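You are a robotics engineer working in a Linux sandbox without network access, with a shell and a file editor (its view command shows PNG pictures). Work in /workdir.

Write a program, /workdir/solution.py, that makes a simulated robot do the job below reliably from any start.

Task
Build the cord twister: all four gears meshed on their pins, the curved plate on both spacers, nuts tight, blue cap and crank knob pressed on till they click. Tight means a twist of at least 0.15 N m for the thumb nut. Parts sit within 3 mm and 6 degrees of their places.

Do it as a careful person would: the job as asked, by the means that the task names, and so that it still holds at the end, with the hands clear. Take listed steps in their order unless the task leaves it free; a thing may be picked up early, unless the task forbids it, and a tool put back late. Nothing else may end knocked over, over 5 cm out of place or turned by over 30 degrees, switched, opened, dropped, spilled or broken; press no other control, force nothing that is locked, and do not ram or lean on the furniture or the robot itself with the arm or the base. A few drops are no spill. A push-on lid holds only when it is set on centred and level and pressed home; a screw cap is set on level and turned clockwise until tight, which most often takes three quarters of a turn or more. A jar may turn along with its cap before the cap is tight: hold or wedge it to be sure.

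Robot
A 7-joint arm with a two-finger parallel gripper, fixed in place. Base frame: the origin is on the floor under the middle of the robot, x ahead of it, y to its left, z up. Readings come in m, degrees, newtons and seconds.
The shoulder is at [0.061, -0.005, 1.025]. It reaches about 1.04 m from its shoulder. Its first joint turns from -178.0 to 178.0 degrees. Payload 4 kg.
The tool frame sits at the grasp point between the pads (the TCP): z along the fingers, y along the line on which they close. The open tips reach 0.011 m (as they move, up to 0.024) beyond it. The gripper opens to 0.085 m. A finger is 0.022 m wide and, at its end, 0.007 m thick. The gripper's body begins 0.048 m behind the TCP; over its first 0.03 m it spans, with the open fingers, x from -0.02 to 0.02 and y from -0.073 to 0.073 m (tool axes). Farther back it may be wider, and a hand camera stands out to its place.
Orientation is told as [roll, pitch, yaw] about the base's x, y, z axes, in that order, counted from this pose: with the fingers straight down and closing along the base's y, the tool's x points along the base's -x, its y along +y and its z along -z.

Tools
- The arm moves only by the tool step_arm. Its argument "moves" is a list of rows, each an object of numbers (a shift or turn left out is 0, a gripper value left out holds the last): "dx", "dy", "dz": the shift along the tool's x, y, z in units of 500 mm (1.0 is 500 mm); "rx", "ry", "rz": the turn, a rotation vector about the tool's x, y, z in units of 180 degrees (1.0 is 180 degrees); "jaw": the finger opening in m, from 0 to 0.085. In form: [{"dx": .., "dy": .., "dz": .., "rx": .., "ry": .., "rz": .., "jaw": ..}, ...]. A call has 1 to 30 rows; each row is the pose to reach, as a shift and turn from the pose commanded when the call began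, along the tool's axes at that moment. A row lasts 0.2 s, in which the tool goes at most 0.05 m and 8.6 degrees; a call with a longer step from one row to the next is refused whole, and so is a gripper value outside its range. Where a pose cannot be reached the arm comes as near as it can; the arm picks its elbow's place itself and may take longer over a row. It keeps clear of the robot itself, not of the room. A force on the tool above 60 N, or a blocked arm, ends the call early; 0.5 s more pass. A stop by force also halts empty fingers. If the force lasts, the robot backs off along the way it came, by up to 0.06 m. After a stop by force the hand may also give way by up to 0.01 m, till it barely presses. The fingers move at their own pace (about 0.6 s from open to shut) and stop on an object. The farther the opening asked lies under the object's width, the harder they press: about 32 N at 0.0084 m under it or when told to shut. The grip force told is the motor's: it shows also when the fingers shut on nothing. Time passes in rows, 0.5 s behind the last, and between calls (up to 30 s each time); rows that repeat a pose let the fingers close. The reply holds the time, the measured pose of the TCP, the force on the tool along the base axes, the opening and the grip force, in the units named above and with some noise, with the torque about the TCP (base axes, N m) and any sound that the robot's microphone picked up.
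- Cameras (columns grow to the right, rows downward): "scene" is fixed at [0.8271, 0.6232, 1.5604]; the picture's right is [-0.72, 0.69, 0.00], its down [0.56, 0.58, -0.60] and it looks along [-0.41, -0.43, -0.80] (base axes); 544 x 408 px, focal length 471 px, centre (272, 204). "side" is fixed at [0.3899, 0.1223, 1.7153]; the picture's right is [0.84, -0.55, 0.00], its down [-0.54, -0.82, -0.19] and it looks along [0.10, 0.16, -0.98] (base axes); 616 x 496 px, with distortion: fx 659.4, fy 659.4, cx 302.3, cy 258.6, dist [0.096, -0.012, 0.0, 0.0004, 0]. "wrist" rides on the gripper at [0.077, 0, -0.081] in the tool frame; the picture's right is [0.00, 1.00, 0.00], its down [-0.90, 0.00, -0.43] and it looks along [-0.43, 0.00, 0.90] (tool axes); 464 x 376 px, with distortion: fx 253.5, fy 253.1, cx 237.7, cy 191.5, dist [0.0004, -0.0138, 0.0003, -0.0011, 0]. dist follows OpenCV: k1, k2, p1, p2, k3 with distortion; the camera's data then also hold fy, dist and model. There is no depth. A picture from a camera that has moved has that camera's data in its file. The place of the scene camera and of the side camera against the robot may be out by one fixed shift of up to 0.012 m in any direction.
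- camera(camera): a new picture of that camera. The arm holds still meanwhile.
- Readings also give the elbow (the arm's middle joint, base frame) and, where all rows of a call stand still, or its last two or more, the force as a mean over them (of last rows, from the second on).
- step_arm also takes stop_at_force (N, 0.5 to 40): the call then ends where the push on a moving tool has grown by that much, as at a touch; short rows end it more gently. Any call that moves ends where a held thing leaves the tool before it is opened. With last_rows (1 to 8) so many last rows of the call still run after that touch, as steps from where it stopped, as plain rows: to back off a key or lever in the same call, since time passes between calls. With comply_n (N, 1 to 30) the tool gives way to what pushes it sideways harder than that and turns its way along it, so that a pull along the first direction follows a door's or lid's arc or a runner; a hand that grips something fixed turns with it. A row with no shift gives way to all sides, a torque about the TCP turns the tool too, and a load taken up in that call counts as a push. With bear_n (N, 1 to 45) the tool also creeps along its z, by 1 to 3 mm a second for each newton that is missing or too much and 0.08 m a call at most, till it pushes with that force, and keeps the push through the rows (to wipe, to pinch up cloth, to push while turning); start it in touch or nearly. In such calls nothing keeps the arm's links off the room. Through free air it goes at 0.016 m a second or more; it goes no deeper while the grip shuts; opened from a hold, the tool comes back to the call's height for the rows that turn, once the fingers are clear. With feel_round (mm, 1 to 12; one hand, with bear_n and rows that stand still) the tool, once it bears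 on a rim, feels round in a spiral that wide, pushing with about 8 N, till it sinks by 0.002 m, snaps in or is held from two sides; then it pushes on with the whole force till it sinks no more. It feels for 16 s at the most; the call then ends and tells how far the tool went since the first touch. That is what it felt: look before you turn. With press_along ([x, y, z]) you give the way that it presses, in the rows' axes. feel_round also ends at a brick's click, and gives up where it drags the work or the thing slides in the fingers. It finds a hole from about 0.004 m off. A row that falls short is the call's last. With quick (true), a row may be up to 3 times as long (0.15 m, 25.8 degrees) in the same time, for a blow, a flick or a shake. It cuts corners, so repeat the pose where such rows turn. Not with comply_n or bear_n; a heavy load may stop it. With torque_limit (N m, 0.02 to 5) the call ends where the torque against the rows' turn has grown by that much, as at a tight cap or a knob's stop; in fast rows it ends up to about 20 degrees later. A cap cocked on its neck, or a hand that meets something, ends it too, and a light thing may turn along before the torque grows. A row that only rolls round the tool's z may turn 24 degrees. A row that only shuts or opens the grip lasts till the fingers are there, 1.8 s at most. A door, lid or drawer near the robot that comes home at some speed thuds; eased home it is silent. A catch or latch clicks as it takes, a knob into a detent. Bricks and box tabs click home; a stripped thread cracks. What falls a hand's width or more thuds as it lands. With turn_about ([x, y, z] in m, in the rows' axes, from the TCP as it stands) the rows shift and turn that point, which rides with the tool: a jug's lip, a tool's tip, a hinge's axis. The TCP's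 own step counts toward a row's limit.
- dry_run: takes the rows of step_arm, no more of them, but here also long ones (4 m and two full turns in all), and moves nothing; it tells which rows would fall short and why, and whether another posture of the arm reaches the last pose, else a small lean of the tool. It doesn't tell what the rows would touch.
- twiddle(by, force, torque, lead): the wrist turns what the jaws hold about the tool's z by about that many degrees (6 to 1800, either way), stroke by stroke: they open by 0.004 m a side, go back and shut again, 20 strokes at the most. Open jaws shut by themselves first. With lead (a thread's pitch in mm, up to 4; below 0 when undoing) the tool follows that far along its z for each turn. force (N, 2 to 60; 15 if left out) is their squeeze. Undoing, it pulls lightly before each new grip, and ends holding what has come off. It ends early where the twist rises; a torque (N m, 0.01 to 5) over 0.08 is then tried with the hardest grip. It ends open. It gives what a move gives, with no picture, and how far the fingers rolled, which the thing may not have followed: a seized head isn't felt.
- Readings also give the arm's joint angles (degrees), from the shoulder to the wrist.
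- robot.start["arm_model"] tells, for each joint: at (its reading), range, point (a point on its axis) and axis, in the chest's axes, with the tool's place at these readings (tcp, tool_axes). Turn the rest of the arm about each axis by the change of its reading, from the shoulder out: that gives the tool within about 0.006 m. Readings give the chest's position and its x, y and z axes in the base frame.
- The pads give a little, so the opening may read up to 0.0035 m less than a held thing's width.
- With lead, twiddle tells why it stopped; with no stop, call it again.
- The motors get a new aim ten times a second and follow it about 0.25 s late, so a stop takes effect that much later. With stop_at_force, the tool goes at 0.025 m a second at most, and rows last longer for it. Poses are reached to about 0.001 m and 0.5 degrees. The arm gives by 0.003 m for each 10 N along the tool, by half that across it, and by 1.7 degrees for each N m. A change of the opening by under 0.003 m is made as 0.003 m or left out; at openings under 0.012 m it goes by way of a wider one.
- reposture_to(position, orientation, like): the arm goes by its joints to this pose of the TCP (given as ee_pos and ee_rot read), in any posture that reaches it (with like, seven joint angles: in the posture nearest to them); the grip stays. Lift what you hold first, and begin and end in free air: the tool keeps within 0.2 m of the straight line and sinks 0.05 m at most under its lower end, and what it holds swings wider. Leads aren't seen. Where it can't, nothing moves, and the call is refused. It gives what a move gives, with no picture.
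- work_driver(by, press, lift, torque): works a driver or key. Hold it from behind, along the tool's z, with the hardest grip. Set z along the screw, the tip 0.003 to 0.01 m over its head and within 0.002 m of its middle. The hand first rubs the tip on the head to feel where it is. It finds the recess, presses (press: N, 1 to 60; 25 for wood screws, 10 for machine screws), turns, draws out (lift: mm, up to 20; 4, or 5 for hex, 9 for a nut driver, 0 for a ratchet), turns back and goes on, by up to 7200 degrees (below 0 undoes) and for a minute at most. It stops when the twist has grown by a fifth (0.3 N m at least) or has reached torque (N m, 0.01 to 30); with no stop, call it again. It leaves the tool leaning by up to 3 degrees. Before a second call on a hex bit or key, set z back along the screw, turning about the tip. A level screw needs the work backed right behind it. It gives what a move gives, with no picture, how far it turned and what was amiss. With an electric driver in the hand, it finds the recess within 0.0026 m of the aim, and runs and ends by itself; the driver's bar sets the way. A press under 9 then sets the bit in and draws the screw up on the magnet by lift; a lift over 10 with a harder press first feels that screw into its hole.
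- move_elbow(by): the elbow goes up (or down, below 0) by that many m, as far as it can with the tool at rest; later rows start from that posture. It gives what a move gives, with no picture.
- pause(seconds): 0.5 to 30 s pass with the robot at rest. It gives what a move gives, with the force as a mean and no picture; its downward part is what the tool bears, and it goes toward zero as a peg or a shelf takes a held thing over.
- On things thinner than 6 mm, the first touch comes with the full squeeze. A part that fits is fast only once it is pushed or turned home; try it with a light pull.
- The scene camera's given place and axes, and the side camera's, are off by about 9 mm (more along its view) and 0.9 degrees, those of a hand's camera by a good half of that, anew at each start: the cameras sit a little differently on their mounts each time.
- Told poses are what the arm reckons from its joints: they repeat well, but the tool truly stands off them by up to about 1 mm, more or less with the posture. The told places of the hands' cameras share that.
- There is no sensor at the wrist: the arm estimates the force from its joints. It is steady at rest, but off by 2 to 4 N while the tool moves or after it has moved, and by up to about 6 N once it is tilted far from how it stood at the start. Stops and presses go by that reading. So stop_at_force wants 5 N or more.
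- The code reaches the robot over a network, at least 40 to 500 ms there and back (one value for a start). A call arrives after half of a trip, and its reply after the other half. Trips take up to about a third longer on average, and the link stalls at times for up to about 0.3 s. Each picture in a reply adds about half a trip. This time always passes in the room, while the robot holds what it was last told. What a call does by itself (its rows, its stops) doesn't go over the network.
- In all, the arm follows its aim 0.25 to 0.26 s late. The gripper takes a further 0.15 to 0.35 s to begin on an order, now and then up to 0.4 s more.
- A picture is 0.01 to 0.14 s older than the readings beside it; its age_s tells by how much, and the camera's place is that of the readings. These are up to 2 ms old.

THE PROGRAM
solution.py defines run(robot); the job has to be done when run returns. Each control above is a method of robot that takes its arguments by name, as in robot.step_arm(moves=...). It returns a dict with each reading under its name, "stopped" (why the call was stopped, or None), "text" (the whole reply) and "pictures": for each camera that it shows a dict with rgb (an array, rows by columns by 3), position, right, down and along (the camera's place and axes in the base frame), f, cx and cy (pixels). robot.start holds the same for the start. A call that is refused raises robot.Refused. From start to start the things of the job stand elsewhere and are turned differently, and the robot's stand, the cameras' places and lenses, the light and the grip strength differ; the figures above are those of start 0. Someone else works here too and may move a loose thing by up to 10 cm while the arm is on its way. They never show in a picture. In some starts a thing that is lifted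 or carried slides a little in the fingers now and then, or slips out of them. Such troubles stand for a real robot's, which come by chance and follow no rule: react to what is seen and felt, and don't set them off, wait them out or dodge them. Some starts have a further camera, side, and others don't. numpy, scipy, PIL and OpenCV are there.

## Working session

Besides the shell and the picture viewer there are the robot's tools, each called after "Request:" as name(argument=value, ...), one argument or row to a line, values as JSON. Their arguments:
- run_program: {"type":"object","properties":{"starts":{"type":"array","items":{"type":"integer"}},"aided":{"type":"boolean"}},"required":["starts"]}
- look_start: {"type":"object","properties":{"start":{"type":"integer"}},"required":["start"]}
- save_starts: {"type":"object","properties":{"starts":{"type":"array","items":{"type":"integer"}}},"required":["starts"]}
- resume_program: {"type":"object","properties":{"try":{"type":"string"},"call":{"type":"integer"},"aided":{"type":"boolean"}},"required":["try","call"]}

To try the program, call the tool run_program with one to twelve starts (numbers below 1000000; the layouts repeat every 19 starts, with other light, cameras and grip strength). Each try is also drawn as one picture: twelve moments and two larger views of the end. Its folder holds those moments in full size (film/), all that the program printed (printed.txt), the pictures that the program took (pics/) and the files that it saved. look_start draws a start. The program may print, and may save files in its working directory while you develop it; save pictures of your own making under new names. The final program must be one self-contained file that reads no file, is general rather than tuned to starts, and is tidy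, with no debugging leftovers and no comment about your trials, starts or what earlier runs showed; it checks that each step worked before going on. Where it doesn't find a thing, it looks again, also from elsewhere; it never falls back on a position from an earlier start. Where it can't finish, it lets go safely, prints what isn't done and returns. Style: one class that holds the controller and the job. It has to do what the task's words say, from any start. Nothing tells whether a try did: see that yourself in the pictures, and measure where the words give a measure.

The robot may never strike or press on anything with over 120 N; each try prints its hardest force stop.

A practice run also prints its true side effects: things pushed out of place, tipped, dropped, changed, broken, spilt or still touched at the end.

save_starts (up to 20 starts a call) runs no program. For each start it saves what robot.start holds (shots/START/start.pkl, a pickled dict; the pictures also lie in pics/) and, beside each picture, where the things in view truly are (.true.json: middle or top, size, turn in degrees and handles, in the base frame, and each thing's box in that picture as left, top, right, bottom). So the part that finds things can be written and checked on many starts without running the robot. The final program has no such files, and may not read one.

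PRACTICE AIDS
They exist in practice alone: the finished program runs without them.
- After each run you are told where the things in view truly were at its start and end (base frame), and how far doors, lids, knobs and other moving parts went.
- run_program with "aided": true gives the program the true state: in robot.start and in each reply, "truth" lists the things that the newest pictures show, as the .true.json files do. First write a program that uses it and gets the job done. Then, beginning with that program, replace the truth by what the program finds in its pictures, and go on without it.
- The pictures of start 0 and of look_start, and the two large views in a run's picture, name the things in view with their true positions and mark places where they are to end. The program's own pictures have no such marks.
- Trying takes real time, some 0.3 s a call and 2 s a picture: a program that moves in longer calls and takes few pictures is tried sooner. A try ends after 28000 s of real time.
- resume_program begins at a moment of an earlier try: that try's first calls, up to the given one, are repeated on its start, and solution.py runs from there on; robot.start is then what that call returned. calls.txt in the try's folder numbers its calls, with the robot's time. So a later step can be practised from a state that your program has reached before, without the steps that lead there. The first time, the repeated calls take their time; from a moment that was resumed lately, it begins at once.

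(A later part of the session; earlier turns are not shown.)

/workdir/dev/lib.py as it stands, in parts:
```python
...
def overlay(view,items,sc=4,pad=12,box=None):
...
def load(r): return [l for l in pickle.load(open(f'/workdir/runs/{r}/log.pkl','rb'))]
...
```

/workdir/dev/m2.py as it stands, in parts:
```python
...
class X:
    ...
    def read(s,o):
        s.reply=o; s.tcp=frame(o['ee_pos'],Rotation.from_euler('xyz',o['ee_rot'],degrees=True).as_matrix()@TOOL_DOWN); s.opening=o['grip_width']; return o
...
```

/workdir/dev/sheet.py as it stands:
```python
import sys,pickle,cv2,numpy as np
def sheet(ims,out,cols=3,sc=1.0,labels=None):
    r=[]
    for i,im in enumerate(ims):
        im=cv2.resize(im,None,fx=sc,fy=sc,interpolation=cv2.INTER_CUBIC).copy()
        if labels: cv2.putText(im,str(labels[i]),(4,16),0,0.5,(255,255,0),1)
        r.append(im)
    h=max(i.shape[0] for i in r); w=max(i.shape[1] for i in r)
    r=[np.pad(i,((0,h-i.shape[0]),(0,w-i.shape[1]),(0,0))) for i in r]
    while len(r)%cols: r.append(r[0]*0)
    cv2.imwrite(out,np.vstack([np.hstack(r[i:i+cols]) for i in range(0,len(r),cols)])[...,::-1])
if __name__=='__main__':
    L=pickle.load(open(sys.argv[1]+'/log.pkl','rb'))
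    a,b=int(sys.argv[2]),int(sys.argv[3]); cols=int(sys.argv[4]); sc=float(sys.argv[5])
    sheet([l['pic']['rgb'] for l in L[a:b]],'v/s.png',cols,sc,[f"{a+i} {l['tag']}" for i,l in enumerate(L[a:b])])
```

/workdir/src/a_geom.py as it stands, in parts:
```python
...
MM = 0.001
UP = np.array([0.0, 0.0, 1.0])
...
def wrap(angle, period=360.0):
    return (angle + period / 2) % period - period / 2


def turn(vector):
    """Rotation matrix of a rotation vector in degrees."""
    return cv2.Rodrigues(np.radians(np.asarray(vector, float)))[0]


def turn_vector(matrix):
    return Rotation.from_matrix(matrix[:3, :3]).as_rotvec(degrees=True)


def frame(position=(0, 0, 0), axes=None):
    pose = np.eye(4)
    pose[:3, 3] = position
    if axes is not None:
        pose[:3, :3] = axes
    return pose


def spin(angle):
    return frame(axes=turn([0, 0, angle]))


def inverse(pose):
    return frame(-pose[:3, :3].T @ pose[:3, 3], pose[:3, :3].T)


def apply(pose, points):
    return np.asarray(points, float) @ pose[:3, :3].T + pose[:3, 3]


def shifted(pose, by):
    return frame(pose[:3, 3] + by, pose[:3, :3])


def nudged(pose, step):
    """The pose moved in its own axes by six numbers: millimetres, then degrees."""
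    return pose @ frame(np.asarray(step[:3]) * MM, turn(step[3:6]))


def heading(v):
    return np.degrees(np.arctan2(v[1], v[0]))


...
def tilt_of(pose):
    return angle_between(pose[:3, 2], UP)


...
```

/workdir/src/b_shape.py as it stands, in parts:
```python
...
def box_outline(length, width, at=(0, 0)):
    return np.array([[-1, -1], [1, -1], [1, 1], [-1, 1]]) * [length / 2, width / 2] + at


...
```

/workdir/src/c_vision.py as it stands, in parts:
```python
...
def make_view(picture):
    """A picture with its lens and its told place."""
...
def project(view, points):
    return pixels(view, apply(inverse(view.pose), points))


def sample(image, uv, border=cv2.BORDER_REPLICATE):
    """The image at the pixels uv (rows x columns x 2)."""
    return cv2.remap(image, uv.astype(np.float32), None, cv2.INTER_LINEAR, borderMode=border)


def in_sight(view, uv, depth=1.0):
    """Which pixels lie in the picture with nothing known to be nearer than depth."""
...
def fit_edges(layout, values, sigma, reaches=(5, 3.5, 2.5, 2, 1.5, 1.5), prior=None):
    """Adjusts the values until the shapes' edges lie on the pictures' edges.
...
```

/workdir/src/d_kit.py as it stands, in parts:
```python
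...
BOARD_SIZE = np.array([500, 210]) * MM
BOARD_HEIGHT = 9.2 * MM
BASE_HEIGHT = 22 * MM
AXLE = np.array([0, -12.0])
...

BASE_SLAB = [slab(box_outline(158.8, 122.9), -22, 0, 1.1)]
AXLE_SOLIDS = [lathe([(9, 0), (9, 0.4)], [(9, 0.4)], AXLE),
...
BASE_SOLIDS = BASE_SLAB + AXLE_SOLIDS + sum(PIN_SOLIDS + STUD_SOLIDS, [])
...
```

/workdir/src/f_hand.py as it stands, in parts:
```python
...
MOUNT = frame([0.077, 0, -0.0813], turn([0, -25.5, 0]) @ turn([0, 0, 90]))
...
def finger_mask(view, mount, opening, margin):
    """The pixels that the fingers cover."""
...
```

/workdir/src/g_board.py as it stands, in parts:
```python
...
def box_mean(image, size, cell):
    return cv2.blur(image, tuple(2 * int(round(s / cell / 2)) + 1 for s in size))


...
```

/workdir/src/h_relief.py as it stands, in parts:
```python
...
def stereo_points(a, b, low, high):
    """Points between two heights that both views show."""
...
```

```bash
cd /workdir && export OMP_NUM_THREADS=1 && cat >> dev/lib.py <<'E'
SURVEYS=sorted([p.split('/')[-1] for p in glob.glob('/workdir/runs/00[89]_start*')],key=lambda r:int(r.split('start')[1])%19)
def survey(n,mount=MOUNT):
    L=load(SURVEYS[n]); V=[make_view(l['pic']) for l in L[:-1]]
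    off=np.median([(v.told@inverse(MOUNT))[:3,3]-l['tcp'][:3,3] for v,l in zip(V,L)],0)
    T={}
    for v,l in zip(V,L):
        v.hand=shifted(v.told@inverse(MOUNT),-off); v.pose=v.hand@mount; v.tag=l['tag']; v.opening=l['w']
        v.cover=np.where(finger_mask(v,mount,v.opening,3),0,9).astype(np.float32); v.white=np.float32([170,170,172])
        for t in l['truth']:
            if 'centre' in t and not any(k[0]==t['name'] and np.linalg.norm(np.array(k[1])-t['centre'])<.004 for k in T): T[(t['name'],tuple(t['centre']))]=t
    return V,list(T.values()),L[1]['board']
SH=np.array([.06,0,1.025])
E
cat > dev/u2.py <<'E'
exec(open('/workdir/dev/lib.py').read())
def heights(points,frame_,lo,size,cell):
    p=apply(inverse(frame_),points); i=np.floor((p[:,:2]-lo)/cell).astype(int); ok=((i>=0)&(i<size)).all(1)
    H=np.full(size[::-1],-1.,np.float32); np.maximum.at(H,(i[ok,1],i[ok,0]),p[ok,2]); return np.where(H<-.5,np.nan,H)
ims=[]
for n in map(int,sys.argv[1:]):
    V,T,B=survey(n); t=time.time()
    S=[v for v in V if v.tag=='survey']
    Hs=[heights(stereo_points(a,b,B[2,3]-.05,B[2,3]+.15),B,np.array([-.46,-.24]),np.array([460,290]),.002) for a,b in zip(S,S[1:])]
    H=np.nanmedian(Hs,0); print(n,time.time()-t,(~np.isnan(Hs)).sum(0).max())
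    im=cv2.applyColorMap(np.clip((np.nan_to_num(H,nan=-1)+.01)/.08*255,0,255).astype(np.uint8),cv2.COLORMAP_TURBO); im[np.isnan(H)]=0
    ims.append(im[::-1,:,::-1])
sheet(ims,'v/a.png',2,2.)
E
python3 dev/u2.py 0 7 13 15 2>/dev/null
```

```text
0 2.0262842178344727 7
7 1.9713919162750244 7
13 1.9736413955688477 7
15 1.9150073528289795 7
```

View /workdir/v/a.png

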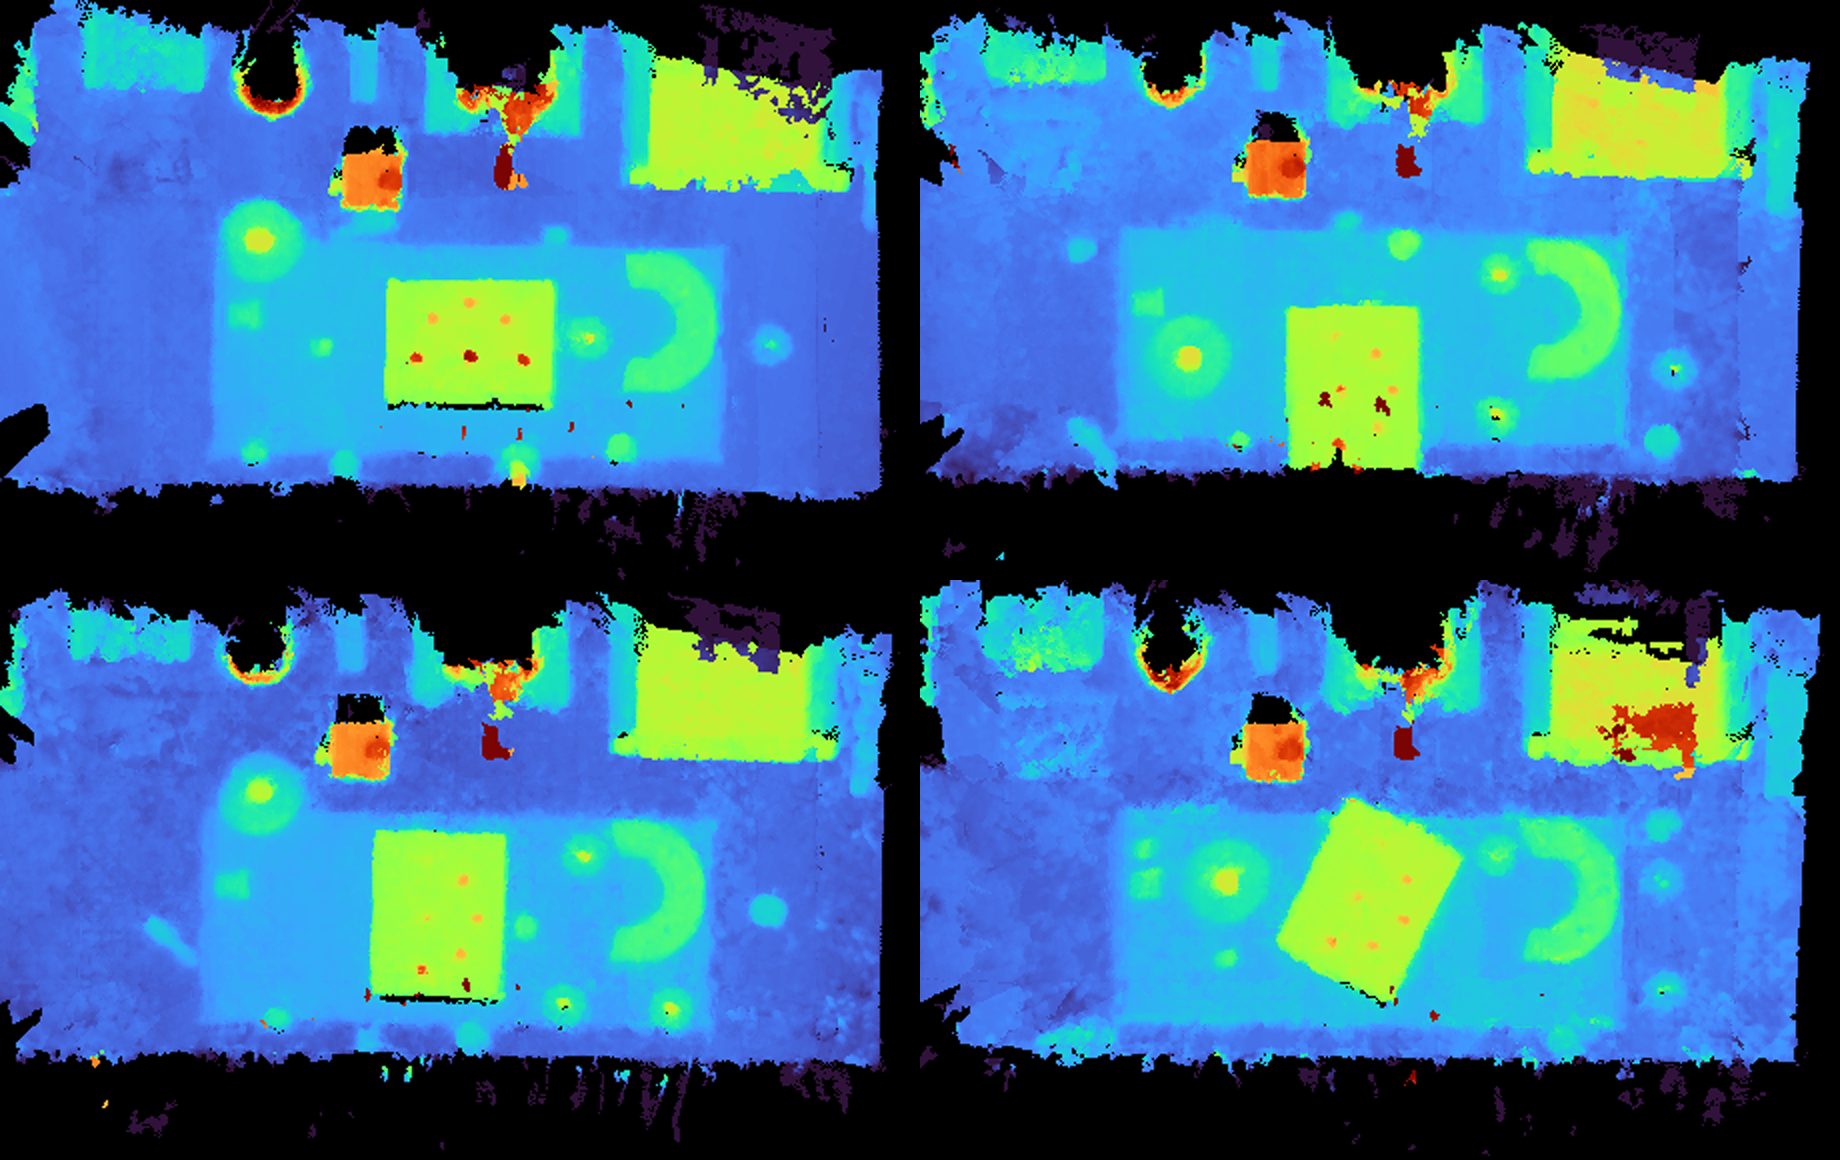

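```bash
cd /workdir && export OMP_NUM_THREADS=1 && cat >> src/h_relief.py <<'E'


# ---------------------------------------------------------------- maps of the table

CELL = 2 * MM
MAP_CORNER = np.array([-0.50, -0.26])
MAP_SIZE = np.array([500, 300])
MAP_GRID = np.stack(np.meshgrid(*[MAP_CORNER[i] + CELL * np.arange(MAP_SIZE[i]) for i in (0, 1)],
                                [0.0]), -1)[:, :, 0]


def cells_of(points):
    """Rows and columns of the map's cells under points that are given in the map's frame."""
    i = np.clip(np.round((points[..., :2] - MAP_CORNER) / CELL).astype(int), 0, MAP_SIZE - 1)
    return i[..., 1], i[..., 0]


def height_map(points):
    """The highest point over each cell, or nan."""
    heights = np.full(MAP_SIZE[::-1], np.nan, np.float32)
    np.fmax.at(heights, cells_of(points), points[:, 2])
    return heights


def stereo_map(a, b, table):
    points = stereo_points(a, b, table[2, 3] - 0.05, table[2, 3] + 0.15)
    return height_map(apply(inverse(table), points))


def median_map(layers):
    """The median of the layers that have a value, and how many they are."""
    layers = np.sort(layers, axis=0)
    count = np.isfinite(layers).sum(0)
    middle = np.take_along_axis(layers, np.array([np.maximum(count - 1, 0) // 2, count // 2]), 0)
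    return middle.mean(0), count


def find_rectangle(filled, size, yaws):
    """The pose, in the map's frame, of the rectangle that stands out best in a map of shares."""
    ring = size + 30 * MM
    share = size.prod() / ring.prod()
    span = np.arange(-0.45, 0.45, CELL)
    grid = np.stack(np.meshgrid(span, span, [0.0]), -1)[:, :, 0]
    best = (None, 0.0)
    for yaw in yaws:
        spots = grid @ turn([0, 0, yaw]).T
        plan = sample(np.float32(filled), (spots[..., :2] - MAP_CORNER) / CELL, cv2.BORDER_CONSTANT)
        on = box_mean(plan, size, CELL)
        score = on - (box_mean(plan, ring, CELL) - share * on) / (1 - share)
        at = np.unravel_index(score.argmax(), score.shape)
        if score[at] > best[1]:
            best = frame(spots[at], turn([0, 0, yaw])), score[at]
    return best


def find_base(heights, table):
    """The base's pose, but for half a turn, and a score."""
    top = BOARD_HEIGHT + BASE_HEIGHT
    filled = np.abs(heights - top) < 7 * MM
    pose, score = find_rectangle(filled, BASE_SIZE, range(0, 180, 2))
    if pose is None:
        return None, 0.0
    on_it = (np.abs(apply(inverse(pose), MAP_GRID)[..., :2]) < BASE_SIZE / 2).all(-1)
    return table @ shifted(pose, np.median(heights[on_it & filled]) * UP), score


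def calibrate(views, base):
    """Fits the camera's place on the hand and the base's pose together, to views of the base."""
    def layout(solids, pose):
        return lambda x: [(view, solids, inverse(view.hand @ nudged(MOUNT, x[:6]))
                           @ nudged(pose, x[6:])) for view in views]

    sigma, prior = [5, 5, 5, 0.7, 0.7, 0.7, 10, 10, 10, 0.15, 0.15, 3], np.zeros(12)
    values, _ = fit_edges(layout(BASE_SLAB, base), prior, sigma, (12, 10, 8, 6, 5, 4, 3, 2))
    base, values[6:] = nudged(base, values[6:]), 0
    fits = []
    for pose in (base, base @ spin(180)):
        x, shares = fit_edges(layout(BASE_SOLIDS, pose), values, sigma, (3, 2, 2, 1.5, 1.5), prior)
        fits.append((nudged(MOUNT, x[:6]), nudged(pose, x[6:]), np.nanmean(shares)))
    return max(fits, key=lambda fit: fit[2])
E
sed -i 's/^BASE_HEIGHT = 22 \* MM/BASE_SIZE = np.array([158.8, 122.9]) * MM\nBASE_HEIGHT = 22 * MM/; s/slab(box_outline(158.8, 122.9), -22, 0, 1.1)/slab(box_outline(*BASE_SIZE \/ MM), -22, 0, 1.1)/' src/d_kit.py
cat > dev/u3.py <<'E'
exec(open('/workdir/dev/lib.py').read())
for n in map(int,sys.argv[1:]):
    V,T,B=survey(n); t=time.time()
    S=[v for v in V if v.tag=='survey']
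    H,c=median_map([stereo_map(a,b,B) for a,b in zip(S[3:10],S[4:10])]); t1=time.time()
    base,sc=find_base(H,B); t2=time.time()
    W=[v for v in V if v.tag=='cal']+[v for v in V if v.tag!='cal' and in_sight(v,project(v,apply(base,np.c_[box_outline(*BASE_SIZE),[0]*4]))).all()]
    m,b,s=calibrate(W,base)
    tb=[x for x in T if x['name']=='twister base'][0]
    dm=inverse(MOUNT)@m
    print(n,len(W),'%.2f %.2f'%(sc,s),'err',(b[:3,3]-[*tb['centre'][:2],.7812])*1000,'%.1f'%wrap(heading(b[:3,0])-tb['yaw']),'tilt %.2f'%tilt_of(b),'mount',dm[:3,3]*1000,turn_vector(dm),'%.1f %.1f %.1f'%(t1-t,t2-t1,time.time()-t2))
    np.savez(f'dev/cal_{n}.npz',mount=m,base=b)
E
(python3 dev/u3.py 0 1 2 3 4 5 6 7 8 9 > v/o1.txt 2>&1 & python3 dev/u3.py 10 11 12 13 14 15 16 17 18 > v/o2.txt 2>&1; wait); cat v/o1.txt v/o2.txt
```

```text
0 9 0.80 0.63 err [ 0.53 -1.04 -0.6 ] -0.1 tilt 0.53 mount [-2.9  -5.22  3.81] [ 0.2   0.13 -0.09] 0.9 0.5 0.7
1 10 0.83 0.66 err [ 0.86 -0.4  -1.68] -0.2 tilt 0.49 mount [0.36 0.26 5.95] [-0.02 -0.09 -0.55] 1.0 0.4 0.7
2 9 0.78 0.69 err [ 0.38 -0.21 -0.6 ] -0.0 tilt 0.37 mount [-2.18 -1.25 -1.64] [-0.    0.2   0.01] 1.0 0.4 0.7
3 9 0.81 0.69 err [ 0.13 -0.86 -0.26] -0.4 tilt 0.28 mount [ 0.44 -3.33  0.8 ] [ 0.23 -0.6  -0.4 ] 0.9 0.5 0.7
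4 10 0.83 0.69 err [-0.1   0.17 -0.47] -0.0 tilt 0.28 mount [ 0.94  1.11 -1.84] [-0.38 -0.04  0.02] 1.0 0.5 0.7
5 10 0.73 0.46 err [3.53 1.91 0.72] -0.0 tilt 0.54 mount [-1.53 -1.03 -4.55] [ 0.49  0.34 -0.06] 1.0 0.5 0.8
6 9 0.73 0.50 err [0.22 7.27 0.57] -0.1 tilt 0.59 mount [ 3.42  1.14 -2.57] [ 0.1  -0.64 -0.06] 1.0 0.4 0.7
7 9 0.79 0.66 err [-0.04 -0.66 -1.43] -0.1 tilt 0.51 mount [ 1.3  -0.17  2.75] [-0.3   0.29  0.42] 1.0 0.4 0.6
8 9 0.84 0.70 err [ 0.12 -0.44 -0.26] -0.0 tilt 0.19 mount [ 3.28 -1.83 -6.7 ] [0.3  0.03 0.47] 0.9 0.5 0.7
9 10 0.84 0.65 err [ 1.08  0.18 -1.19] -0.1 tilt 0.34 mount [ 1.29 -3.06 -2.48] [-0.1  -0.21  0.41] 1.0 0.4 0.7
10 9 0.75 0.68 err [ 0.57 -1.93 -0.53] 0.3 tilt 0.33 mount [-0.09 -3.21 -8.55] [-0.37  0.23 -0.36] 1.0 0.5 0.7
11 11 0.86 0.72 err [-0.13 -0.46  0.26] 0.4 tilt 0.35 mount [ 4.27 -4.43 -4.2 ] [ 0.29 -0.18 -0.48] 1.0 0.4 0.8
12 10 0.84 0.63 err [ 0.33 -0.47 -1.17] 0.1 tilt 0.41 mount [2.85 5.23 5.06] [ 0.37  0.11 -0.42] 1.0 0.5 0.7
13 9 0.80 0.63 err [0.76 0.57 0.12] -0.1 tilt 0.58 mount [-0.46 -2.3   0.83] [-0.08  0.07  0.03] 1.0 0.5 0.7
14 10 0.80 0.64 err [-0.01  0.04 -0.41] 0.1 tilt 0.36 mount [ 0.6  -0.08 -3.74] [-0.04  0.23 -0.17] 1.0 0.5 0.8
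15 8 0.71 0.67 err [ 0.03  0.59 -1.  ] -0.1 tilt 0.41 mount [ -4.18   0.3  -11.24] [-0.61 -0.03  0.09] 1.0 0.4 0.6
16 10 0.82 0.70 err [-0.16  0.23  0.12] -0.0 tilt 0.29 mount [ 1.04 -4.1  -8.2 ] [-0.19 -0.12  0.4 ] 1.0 0.5 0.7
17 8 0.76 0.42 err [0.55 7.79 1.  ] -0.1 tilt 0.21 mount [-3.16  0.51  6.27] [ 0.67 -0.14  0.16] 1.0 0.4 0.6
18 9 0.74 0.58 err [-0.42 -1.76  0.27] -0.1 tilt 0.41 mount [-0.81  1.18 -4.39] [ 0.18 -0.12 -0.78] 0.9 0.5 0.7
```

```bash
cd /workdir && export OMP_NUM_THREADS=1 && cat > dev/u4.py <<'E'
exec(open('/workdir/dev/lib.py').read())
ims=[]
for n in map(int,sys.argv[1:]):
    V,T,B=survey(n); t=time.time()
    S=[v for v in V if v.tag=='survey']
    H,c=median_map([stereo_map(a,b,B) for a,b in zip(S[3:10],S[4:10])]); t1=time.time()
    base,sc=find_base(H,B); tb=[x for x in T if x['name']=='twister base'][0]
    print(n,(base[:3,3]-[*tb['centre'][:2],.7812])*1000,wrap(heading(base[:3,0])-tb['yaw'],180))
    c=np.load(f'dev/cal_{n}.npz')
    for v in [V[1],V[8]]+V[-4:]:
        ims.append(overlay(v,[(BASE_SOLIDS,inverse(v.hand@c['mount'])@c['base'])],sc=320,pad=25))
sheet(ims,'v/a.png',6,1.)
E
python3 dev/u4.py 5 6 17
```

```text
5 [ 7.63 -2.79 -2.11] 0.9999999999999716
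6 [ 0.14  8.68 -2.16] 0.9999999999999716
17 [4.3  6.47 7.59] -1.0
```

View /workdir/v/a.png

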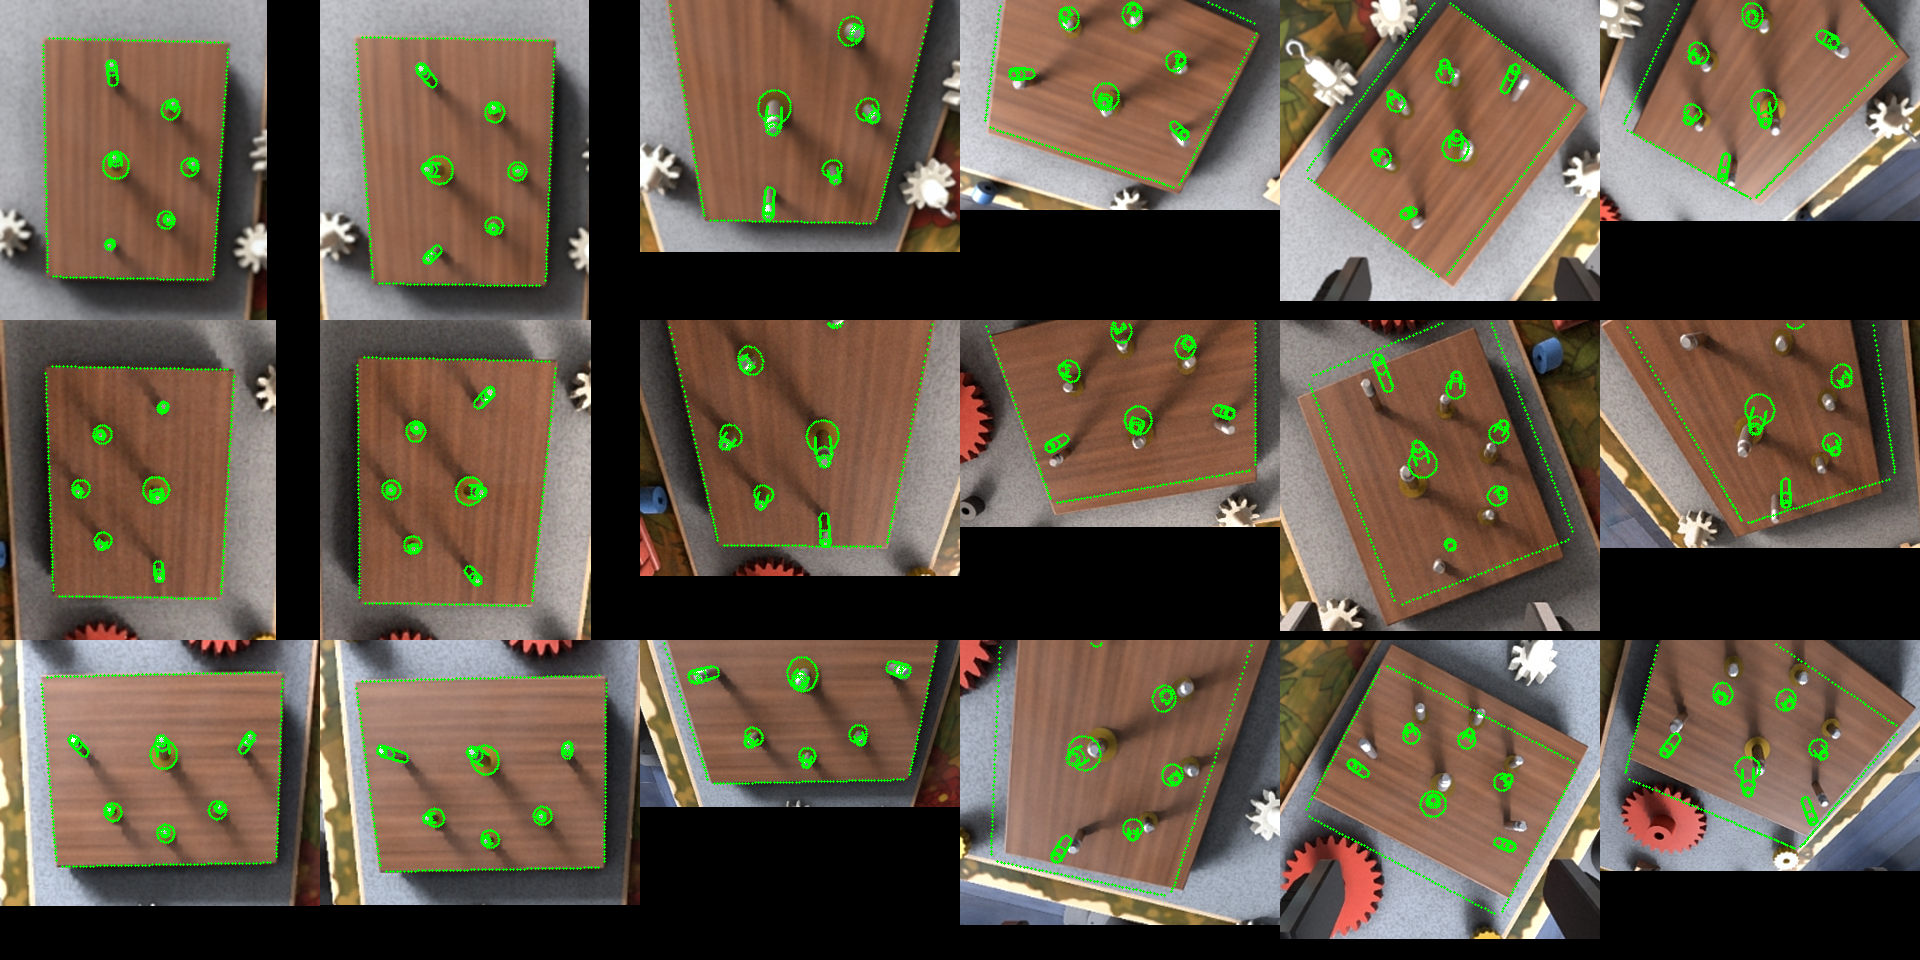

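```bash
cd /workdir && export OMP_NUM_THREADS=1 && python3 - <<'E'
s=open('src/h_relief.py').read()
i=s.index('def calibrate(')
s=s[:i]+'''def calibrate(alike, turned, base):
    """Fits the camera's place on the hand and the base's pose together.

    The views alike were taken with one attitude of the hand, the turned ones with others.
    Returns the camera's place, the base's pose and the share of edges found in the worst view.
    """
    def fit(views, solids, pose, values, reaches):
        def layout(x):
            mount, placed = nudged(MOUNT, x[:6]), nudged(pose, x[6:])
            return [(view, solids, inverse(view.hand @ mount) @ placed) for view in views]

        sigma = [5, 5, 5, 0.7, 0.7, 0.7, 10, 10, 10, 0.01, 0.01, 3]
        return fit_edges(layout, values, sigma, reaches, np.zeros(12))

    first, _ = fit(alike, BASE_SLAB, base, np.zeros(12), (10, 8, 6, 4, 3, 2))
    carry = base[:3, :3].T @ (alike[0].hand @ MOUNT)[:3, :3]
    offsets = [np.array([x, y, 0]) for x in range(-12, 13, 4) for y in range(-12, 13, 4)]
    trials = []
    for offset in sorted(offsets, key=np.linalg.norm):
        start = first + np.r_[offset, 0, 0, 0, carry @ offset, 0, 0, 0]
        trials.append(fit(alike[:1] + turned, BASE_SLAB, base, start, (8, 6, 4, 3, 2)))
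        if np.nanmin(trials[-1][1]) > 0.5:
            break
    values, _ = max(trials, key=lambda trial: np.nanmean(trial[1]))
    base, values[6:] = nudged(base, values[6:]), 0
    fits = []
    for pose in (base, base @ spin(180)):
        x, shares = fit(alike + turned, BASE_SOLIDS, pose, values, (3, 2, 2, 1.5, 1.5))
        fits.append((nudged(MOUNT, x[:6]), nudged(pose, x[6:]), np.nanmin(shares)))
    return max(fits, key=lambda found: found[2])
'''
open('src/h_relief.py','w').write(s)
s=open('dev/u3.py').read()
s=s.replace("W=[v for v in V if v.tag=='cal']+[v","W=[v").replace("calibrate(W,base)","calibrate(W,[v for v in V if v.tag=='cal'],base)")
open('dev/u3.py','w').write(s)
E
(python3 dev/u3.py 0 1 2 3 4 5 6 7 8 9 > v/o1.txt 2>&1 & python3 dev/u3.py 10 11 12 13 14 15 16 17 18 > v/o2.txt 2>&1; wait); cat v/o1.txt v/o2.txt
cat > dev/u5.py <<'E'
exec(open('/workdir/dev/lib.py').read())
ims=[]
for n in map(int,sys.argv[1:]):
    c=np.load(f'dev/cal_{n}.npz'); V,T,B=survey(n,c['mount']); B=B.copy(); B[2,3]=c['base'][2,3]-BOARD_HEIGHT-BASE_HEIGHT
    S=[v for v in V if v.tag=='survey']
    H,c=median_map([stereo_map(a,b,B) for a,b in zip(S,S[1:])])
    P,sc=find_rectangle(H>4.5*MM,BOARD_SIZE,np.arange(-6,6.1,.5))
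    on=(np.abs(apply(inverse(P),MAP_GRID)[...,:2])<BOARD_SIZE/2).all(-1)
    R=H-on*BOARD_HEIGHT
    im=cv2.applyColorMap(np.clip((np.nan_to_num(R,nan=-1)+.006)/.012*255,0,255).astype(np.uint8),cv2.COLORMAP_TURBO); im[np.isnan(H)]=0
    ims.append(im[::-1,:,::-1])
sheet(ims,'v/a.png',3,1.25)
E
python3 dev/u5.py 0 1 2 3 4 5 6 7 8 9 10 15
```

```text
0 5 0.80 0.58 err [ 0.53 -1.02 -0.6 ] -0.2 tilt 0.01 mount [-2.84 -5.46  3.85] [ 0.14  0.12 -0.1 ] 1.0 0.5 0.6
1 6 0.83 0.28 err [ 1.33 -0.3  -1.36] -0.9 tilt 0.01 mount [-0.41  0.59  5.55] [ 0.04 -0.13  0.14] 1.0 0.5 0.7
2 5 0.78 0.61 err [ 0.38 -0.21 -0.68] -0.1 tilt 0.01 mount [-2.17 -1.37 -1.58] [-0.03  0.2   0.01] 1.0 0.5 0.6
3 5 0.81 0.62 err [ 0.13 -0.84 -0.35] -0.4 tilt 0.01 mount [ 0.48 -3.49  0.82] [ 0.19 -0.62 -0.41] 1.0 0.5 0.6
4 6 0.83 0.64 err [-0.12  0.16 -0.54] -0.0 tilt 0.01 mount [ 0.9   1.01 -1.78] [-0.4  -0.03  0.03] 0.9 0.4 0.7
5 6 0.73 0.53 err [-0.32 -0.16 -0.32] -0.0 tilt 0.02 mount [-5.02 -3.23 -3.85] [ 0.38  0.19 -0.11] 1.0 0.5 0.9
6 5 0.73 0.25 err [ 0.94 -0.04 -0.26] -1.2 tilt 0.00 mount [ 7.83 -3.9  -3.29] [ 0.22 -0.86  0.96] 1.0 0.5 0.9
7 5 0.79 0.61 err [-0.09 -0.59 -1.72] -0.1 tilt 0.01 mount [ 1.17 -0.55  2.79] [-0.4   0.32  0.44] 1.0 0.5 0.6
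8 5 0.84 0.66 err [ 0.12 -0.42 -0.33] -0.0 tilt 0.01 mount [ 3.34 -1.96 -6.64] [0.27 0.02 0.46] 0.9 0.5 0.6
9 6 0.84 0.62 err [ 1.08  0.19 -1.3 ] -0.1 tilt 0.01 mount [ 1.29 -3.3  -2.39] [-0.15 -0.21  0.4 ] 1.0 0.4 0.6
10 5 0.75 0.61 err [ 0.58 -1.9  -0.65] 0.3 tilt 0.01 mount [ 0.03 -3.35 -8.49] [-0.4   0.2  -0.38] 0.9 0.4 0.6
11 7 0.86 0.67 err [-0.14 -0.44  0.24] 0.4 tilt 0.01 mount [ 4.25 -4.61 -4.2 ] [ 0.24 -0.17 -0.48] 1.0 0.4 0.8
12 6 0.84 0.57 err [ 0.33 -0.45 -1.13] 0.1 tilt 0.01 mount [2.74 5.16 4.98] [ 0.34  0.14 -0.41] 1.0 0.5 0.8
13 5 0.80 0.54 err [ 0.76  0.62 -0.07] -0.1 tilt 0.01 mount [-0.56 -2.68  0.97] [-0.16  0.09  0.05] 1.0 0.4 0.7
14 6 0.80 0.61 err [ 0.03  0.04 -0.45] 0.1 tilt 0.01 mount [ 0.67 -0.29 -3.75] [-0.09  0.2  -0.17] 1.0 0.4 0.7
15 4 0.71 0.58 err [ 0.04  0.57 -0.88] -0.1 tilt 0.01 mount [ -4.17   0.28 -11.3 ] [-0.62 -0.03  0.09] 1.0 0.5 0.9
16 6 0.82 0.66 err [-0.16  0.22  0.14] -0.0 tilt 0.01 mount [ 0.97 -4.15 -8.2 ] [-0.2  -0.1   0.42] 1.0 0.5 0.8
17 4 0.76 0.63 err [-0.35 -0.14 -0.55] 0.0 tilt 0.01 mount [-6.82  5.5   8.82] [0.19 0.41 0.02] 1.0 0.5 1.2
18 5 0.74 0.53 err [-0.45 -1.74  0.11] -0.1 tilt 0.01 mount [-0.79  0.87 -4.22] [ 0.12 -0.13 -0.79] 1.0 0.4 0.6
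```

View /workdir/v/a.png

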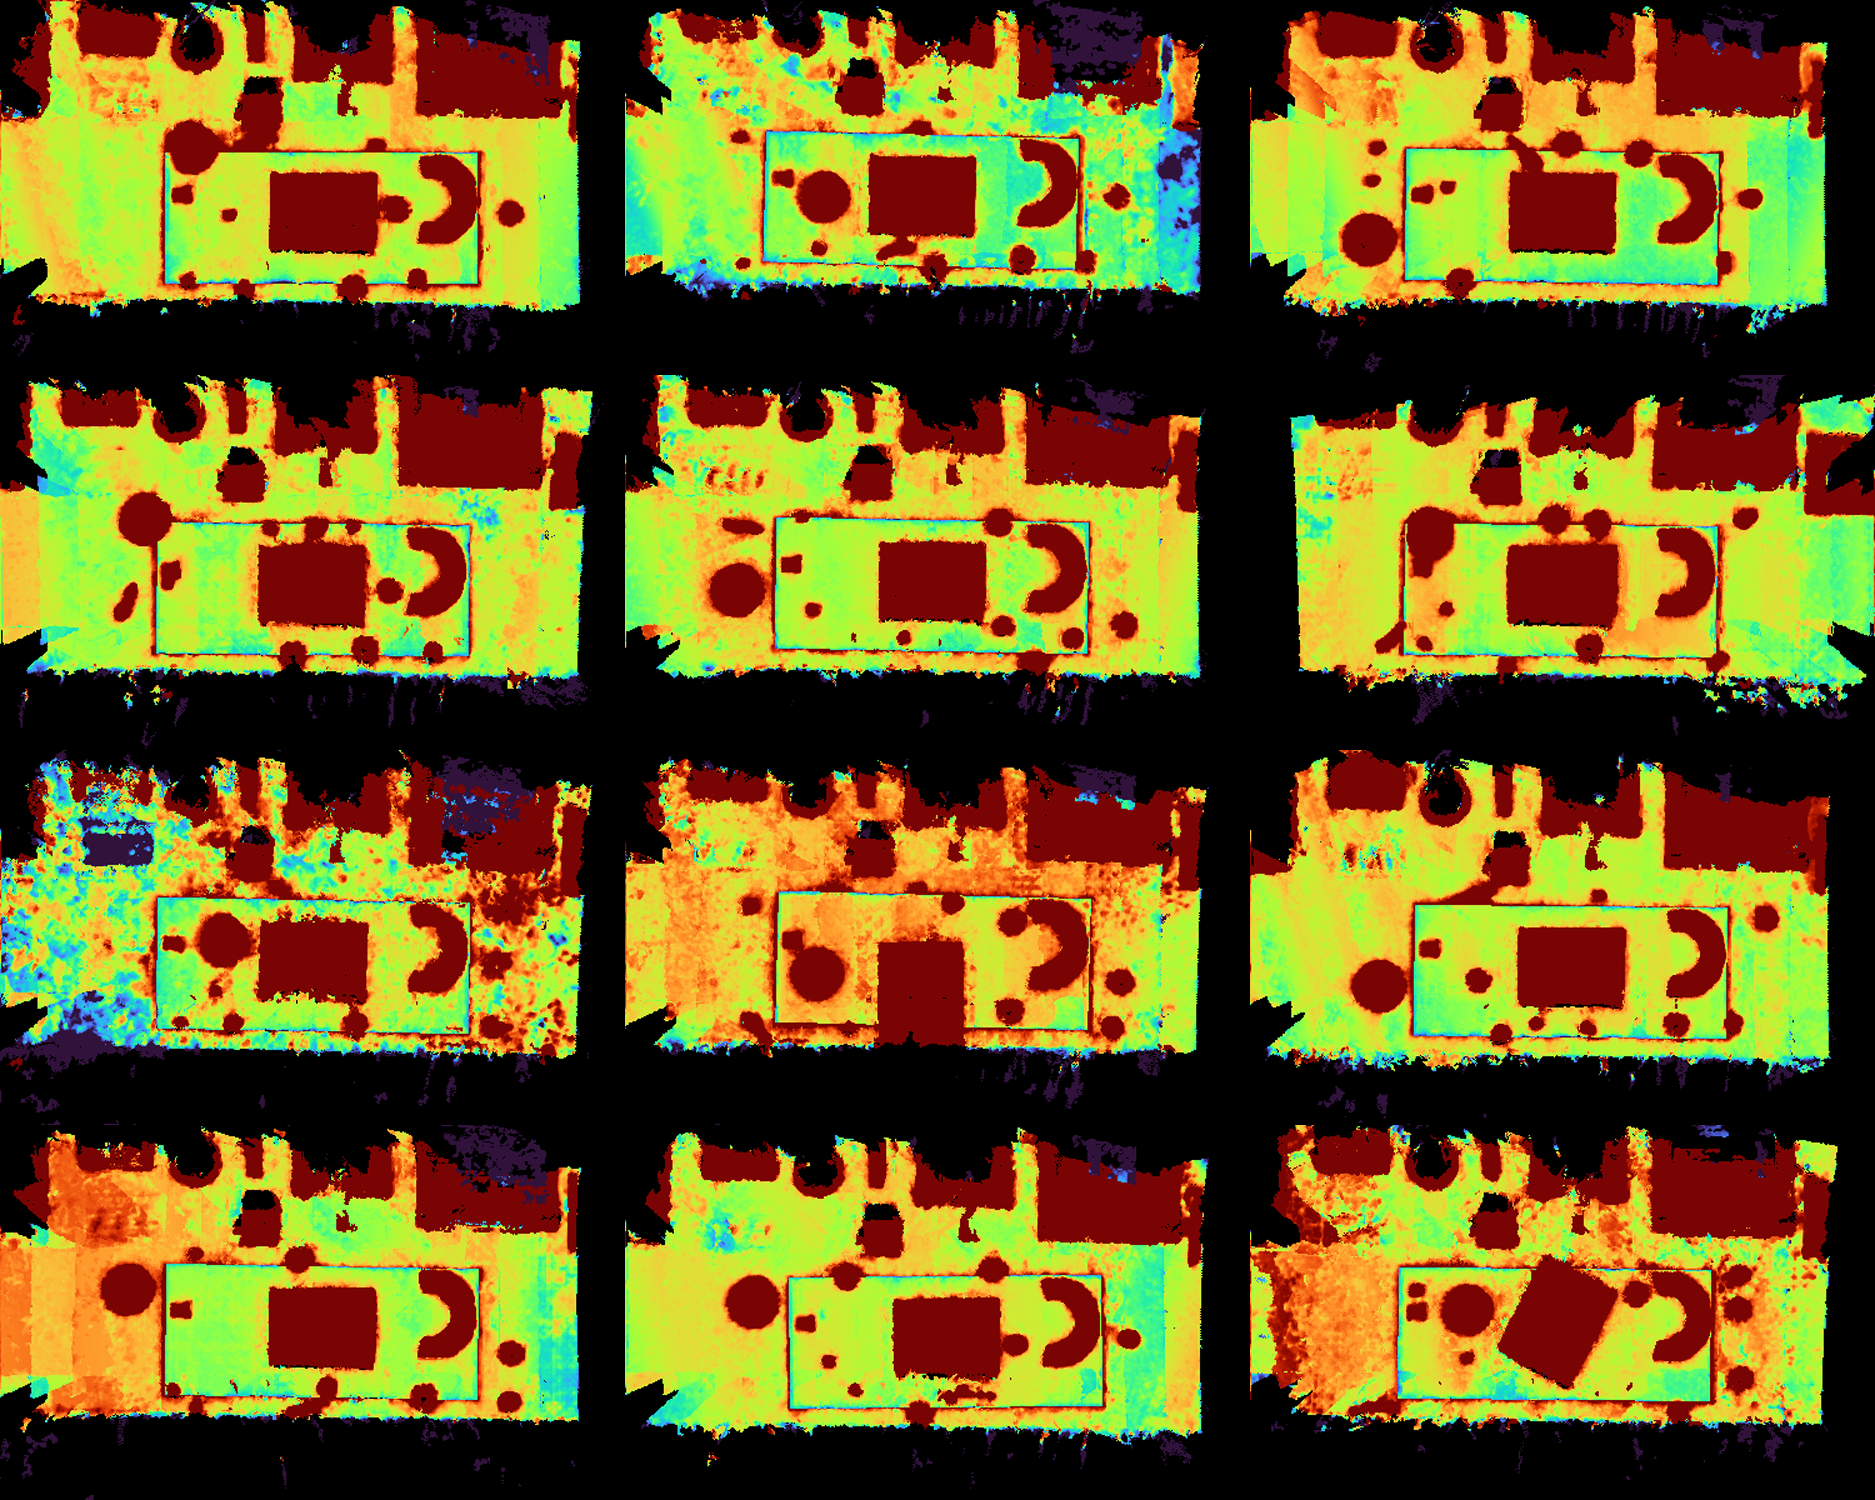

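```bash
cd /workdir && export OMP_NUM_THREADS=1 && sed -i 's/trials.append(fit(alike\[:1\] + turned, BASE_SLAB/trials.append(fit(alike + turned, BASE_SLAB/' src/h_relief.py && cat >> src/h_relief.py <<'E'


def find_board(views, heights, table):
    """The pose of the board's underside."""
    pose, _ = find_rectangle(heights > BOARD_HEIGHT / 2, BOARD_SIZE, np.arange(-12, 12.1, 1))
    pose = table @ pose
    values, _ = fit_edges(
        lambda x: [(view, BOARD_SLAB, inverse(view.pose) @ nudged(pose, x)) for view in views],
        np.zeros(6), [3, 3, 0.01, 0.001, 0.001, 1], (4, 3, 2, 2))
    return nudged(pose, values)


def within(pose, size, points, margin=0.0):
    """Which points lie over a rectangle that has this pose."""
    return (np.abs(apply(inverse(pose), points)[..., :2]) < size / 2 + margin).all(-1)


def colours_at(views, points):
    """The colours that each view shows at a grid of points; nan where it doesn't see them."""
    layers = []
    for view in views:
        uv = project(view, points)
        layers.append(np.where(in_sight(view, uv)[..., None], sample(view.rgb, uv), np.nan))
    return np.array(layers, np.float32)
E
sed -i 's/^BASE_SLAB = /BOARD_SLAB = [slab(box_outline(*BOARD_SIZE \/ MM), 0, BOARD_HEIGHT \/ MM, 0.5)]\nBASE_SLAB = /' src/d_kit.py
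(python3 dev/u3.py 0 1 2 3 4 5 6 7 8 9 > v/o1.txt 2>&1 & python3 dev/u3.py 10 11 12 13 14 15 16 17 18 > v/o2.txt 2>&1; wait); cat v/o1.txt v/o2.txt | cut -c1-60
cat > dev/u6.py <<'E'
exec(open('/workdir/dev/lib.py').read())
ims=[]
for n in map(int,sys.argv[1:]):
    c=np.load(f'dev/cal_{n}.npz'); V,T,B=survey(n,c['mount']); B=B.copy(); B[2,3]=c['base'][2,3]-BOARD_HEIGHT-BASE_HEIGHT
    S=[v for v in V if v.tag=='survey']
    H,cnt=median_map([stereo_map(a,b,B) for a,b in zip(S,S[1:])])
    board=find_board(S,H,B); tb=[x for x in T if 'felt' in x['name']]
    pl=[t for t in T if 'plate' in t['name']][0]
    print(n,apply(inverse(board),pl['centre'])*1000,apply(inverse(board),c['base'][:3,3])*1000,heading(board[:3,0]),[(x['centre'],x['yaw'],x['size']) for x in tb],board[:3,3]*1000)
    np.savez(f'dev/map_{n}.npz',H=H,cnt=cnt,table=B,board=board)
    if n in(0,6):
        for v in (S[3],S[9]): ims.append(overlay(v,[(BOARD_SLAB,inverse(v.pose)@board)],sc=2.4))
if ims: sheet(ims,'v/a.png',4,1.)
E
(python3 dev/u6.py 0 1 2 3 4 5 6 7 8 9 > v/o1.txt 2>&1 & python3 dev/u6.py 10 11 12 13 14 15 16 17 18 > v/o2.txt 2>&1; wait); cat v/o1.txt v/o2.txt
```

```text
0 5 0.80 0.58 err [ 0.52 -1.01 -0.63] -0.2 tilt 0.01 mount [
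1 6 0.83 0.48 err [ 0.79 -0.5  -1.65] -0.2 tilt 0.01 mount [
2 5 0.78 0.61 err [ 0.37 -0.21 -0.68] -0.1 tilt 0.01 mount [
3 5 0.81 0.62 err [ 0.13 -0.83 -0.35] -0.4 tilt 0.01 mount [
4 6 0.83 0.64 err [-0.12  0.16 -0.54] -0.0 tilt 0.01 mount [
5 6 0.73 0.53 err [-0.33 -0.16 -0.3 ] -0.0 tilt 0.01 mount [
6 5 0.73 0.52 err [ 0.96 -0.1  -0.12] -0.2 tilt 0.01 mount [
7 5 0.79 0.61 err [-0.09 -0.59 -1.72] -0.1 tilt 0.01 mount [
8 5 0.84 0.66 err [ 0.12 -0.42 -0.33] -0.0 tilt 0.01 mount [
9 6 0.84 0.62 err [ 1.06  0.19 -1.3 ] -0.1 tilt 0.01 mount [
10 5 0.75 0.61 err [ 0.58 -1.9  -0.65] 0.3 tilt 0.01 mount [
11 7 0.86 0.67 err [-0.14 -0.44  0.24] 0.4 tilt 0.01 mount [
12 6 0.84 0.56 err [ 0.32 -0.45 -1.14] 0.1 tilt 0.01 mount [
13 5 0.80 0.54 err [ 0.76  0.62 -0.07] -0.1 tilt 0.01 mount 
14 6 0.80 0.61 err [ 0.03  0.04 -0.46] 0.1 tilt 0.01 mount [
15 4 0.71 0.58 err [ 0.03  0.57 -0.89] -0.1 tilt 0.01 mount 
16 6 0.82 0.66 err [-0.16  0.22  0.14] -0.0 tilt 0.01 mount 
17 4 0.76 0.63 err [-0.35 -0.14 -0.56] 0.0 tilt 0.01 mount [
18 5 0.74 0.53 err [-0.45 -1.74  0.1 ] -0.1 tilt 0.01 mount 
0 [198.65  30.03  20.64] [ 0.1   9.11 31.2 ] -44.40530073990511 [([0.52, 0.378, 0.76], -45.0, [0.5, 0.21, 0.02])] [519.07 375.55 749.36]
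1 [198.55  29.74  21.68] [ 0.1   7.04 31.23] -45.08261928308042 [([0.52, 0.379, 0.76], -45.0, [0.5, 0.21, 0.02])] [520.74 377.6  748.32]
2 [198.9   29.36  20.7 ] [-0.08  6.85 31.22] -44.998963611075766 [([0.52, 0.378, 0.76], -45.0, [0.5, 0.21, 0.02])] [520.59 377.88 749.3 ]
3 [199.65  30.39  20.37] [-0.03  7.16 31.22] -44.42184606263724 [([0.596, 0.298, 0.76], -44.0, [0.5, 0.21, 0.02])] [596.14 297.03 749.63]
4 [199.53  29.47  20.56] [-0.09  7.01 31.22] -44.96013474479453 [([0.52, 0.379, 0.76], -45.0, [0.5, 0.21, 0.02])] [519.99 378.14 749.44]
5 [200.71  30.34  20.3 ] [ 0.45  6.88 31.21] -44.93641736548341 [([0.307, 0.52, 0.76], -45.0, [0.5, 0.21, 0.02])] [306.49 520.28 749.7 ]
6 [199.09  29.56  20.14] [-0.27  6.83 31.22] -45.00094504642908 [([0.555, 0.343, 0.76], -45.0, [0.5, 0.21, 0.02])] [556.32 342.88 749.86]
7 [199.88  30.58  21.7 ] [-19.61 -51.39  31.19] -45.046111684620826 [([0.555, 0.343, 0.76], -45.0, [0.5, 0.21, 0.02])] [555.14 342.84 748.3 ]
8 [199.53  30.37  20.35] [-0.23  7.04 31.23] -44.93713760013013 [([0.484, 0.414, 0.76], -45.0, [0.5, 0.21, 0.02])] [484.31 413.44 749.65]
9 [199.4   29.51  21.31] [-0.09  7.04 31.21] -45.005777852404215 [([0.484, 0.343, 0.76], -45.0, [0.5, 0.21, 0.02])] [485.15 343.15 748.69]
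10 [198.92  30.9   20.67] [-0.04  6.99 31.23] -43.67056703281236 [([0.559, 0.341, 0.76], -44.0, [0.5, 0.21, 0.02])] [558.78 339.01 749.33]
11 [199.16  30.35  19.78] [-14.17  31.45  31.22] -44.975703139632266 [([0.59, 0.308, 0.76], -45.0, [0.5, 0.21, 0.02])] [590.66 307.3  750.22]
12 [200.03  29.66  21.15] [ 0.38  7.   31.21] -44.780703618149026 [([0.524, 0.306, 0.76], -45.0, [0.5, 0.21, 0.02])] [524.12 305.85 748.85]
13 [200.2   29.58  20.07] [-18.91   3.67  31.2 ] -45.00367377928354 [([0.555, 0.343, 0.76], -45.0, [0.5, 0.21, 0.02])] [555.53 343.66 749.93]
14 [199.79  30.31  20.47] [-0.01  6.97 31.21] -45.82621883217031 [([0.587, 0.324, 0.76], -46.0, [0.5, 0.21, 0.02])] [587.04 323.18 749.53]
15 [200.16  30.09  20.9 ] [-1.04 20.61 31.21] -45.00003217283206 [([0.555, 0.414, 0.76], -45.0, [0.5, 0.21, 0.02])] [555.19 414.26 749.1 ]
16 [201.2   29.34  19.89] [ 0.08  7.09 31.23] -44.906647245712094 [([0.484, 0.414, 0.76], -45.0, [0.5, 0.21, 0.02])] [483.78 414.26 750.11]
17 [200.18  29.88  20.57] [-25.91   0.23  31.21] -89.56954343307898 [([0.581, 0.14, 0.76], -90.0, [0.5, 0.21, 0.02])] [581.62 139.95 749.43]
18 [199.44  31.26  19.92] [-0.17  6.69 31.22] -44.09536563929579 [([0.523, 0.308, 0.76], -44.0, [0.5, 0.21, 0.02])] [523.01 306.33 750.08]
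```

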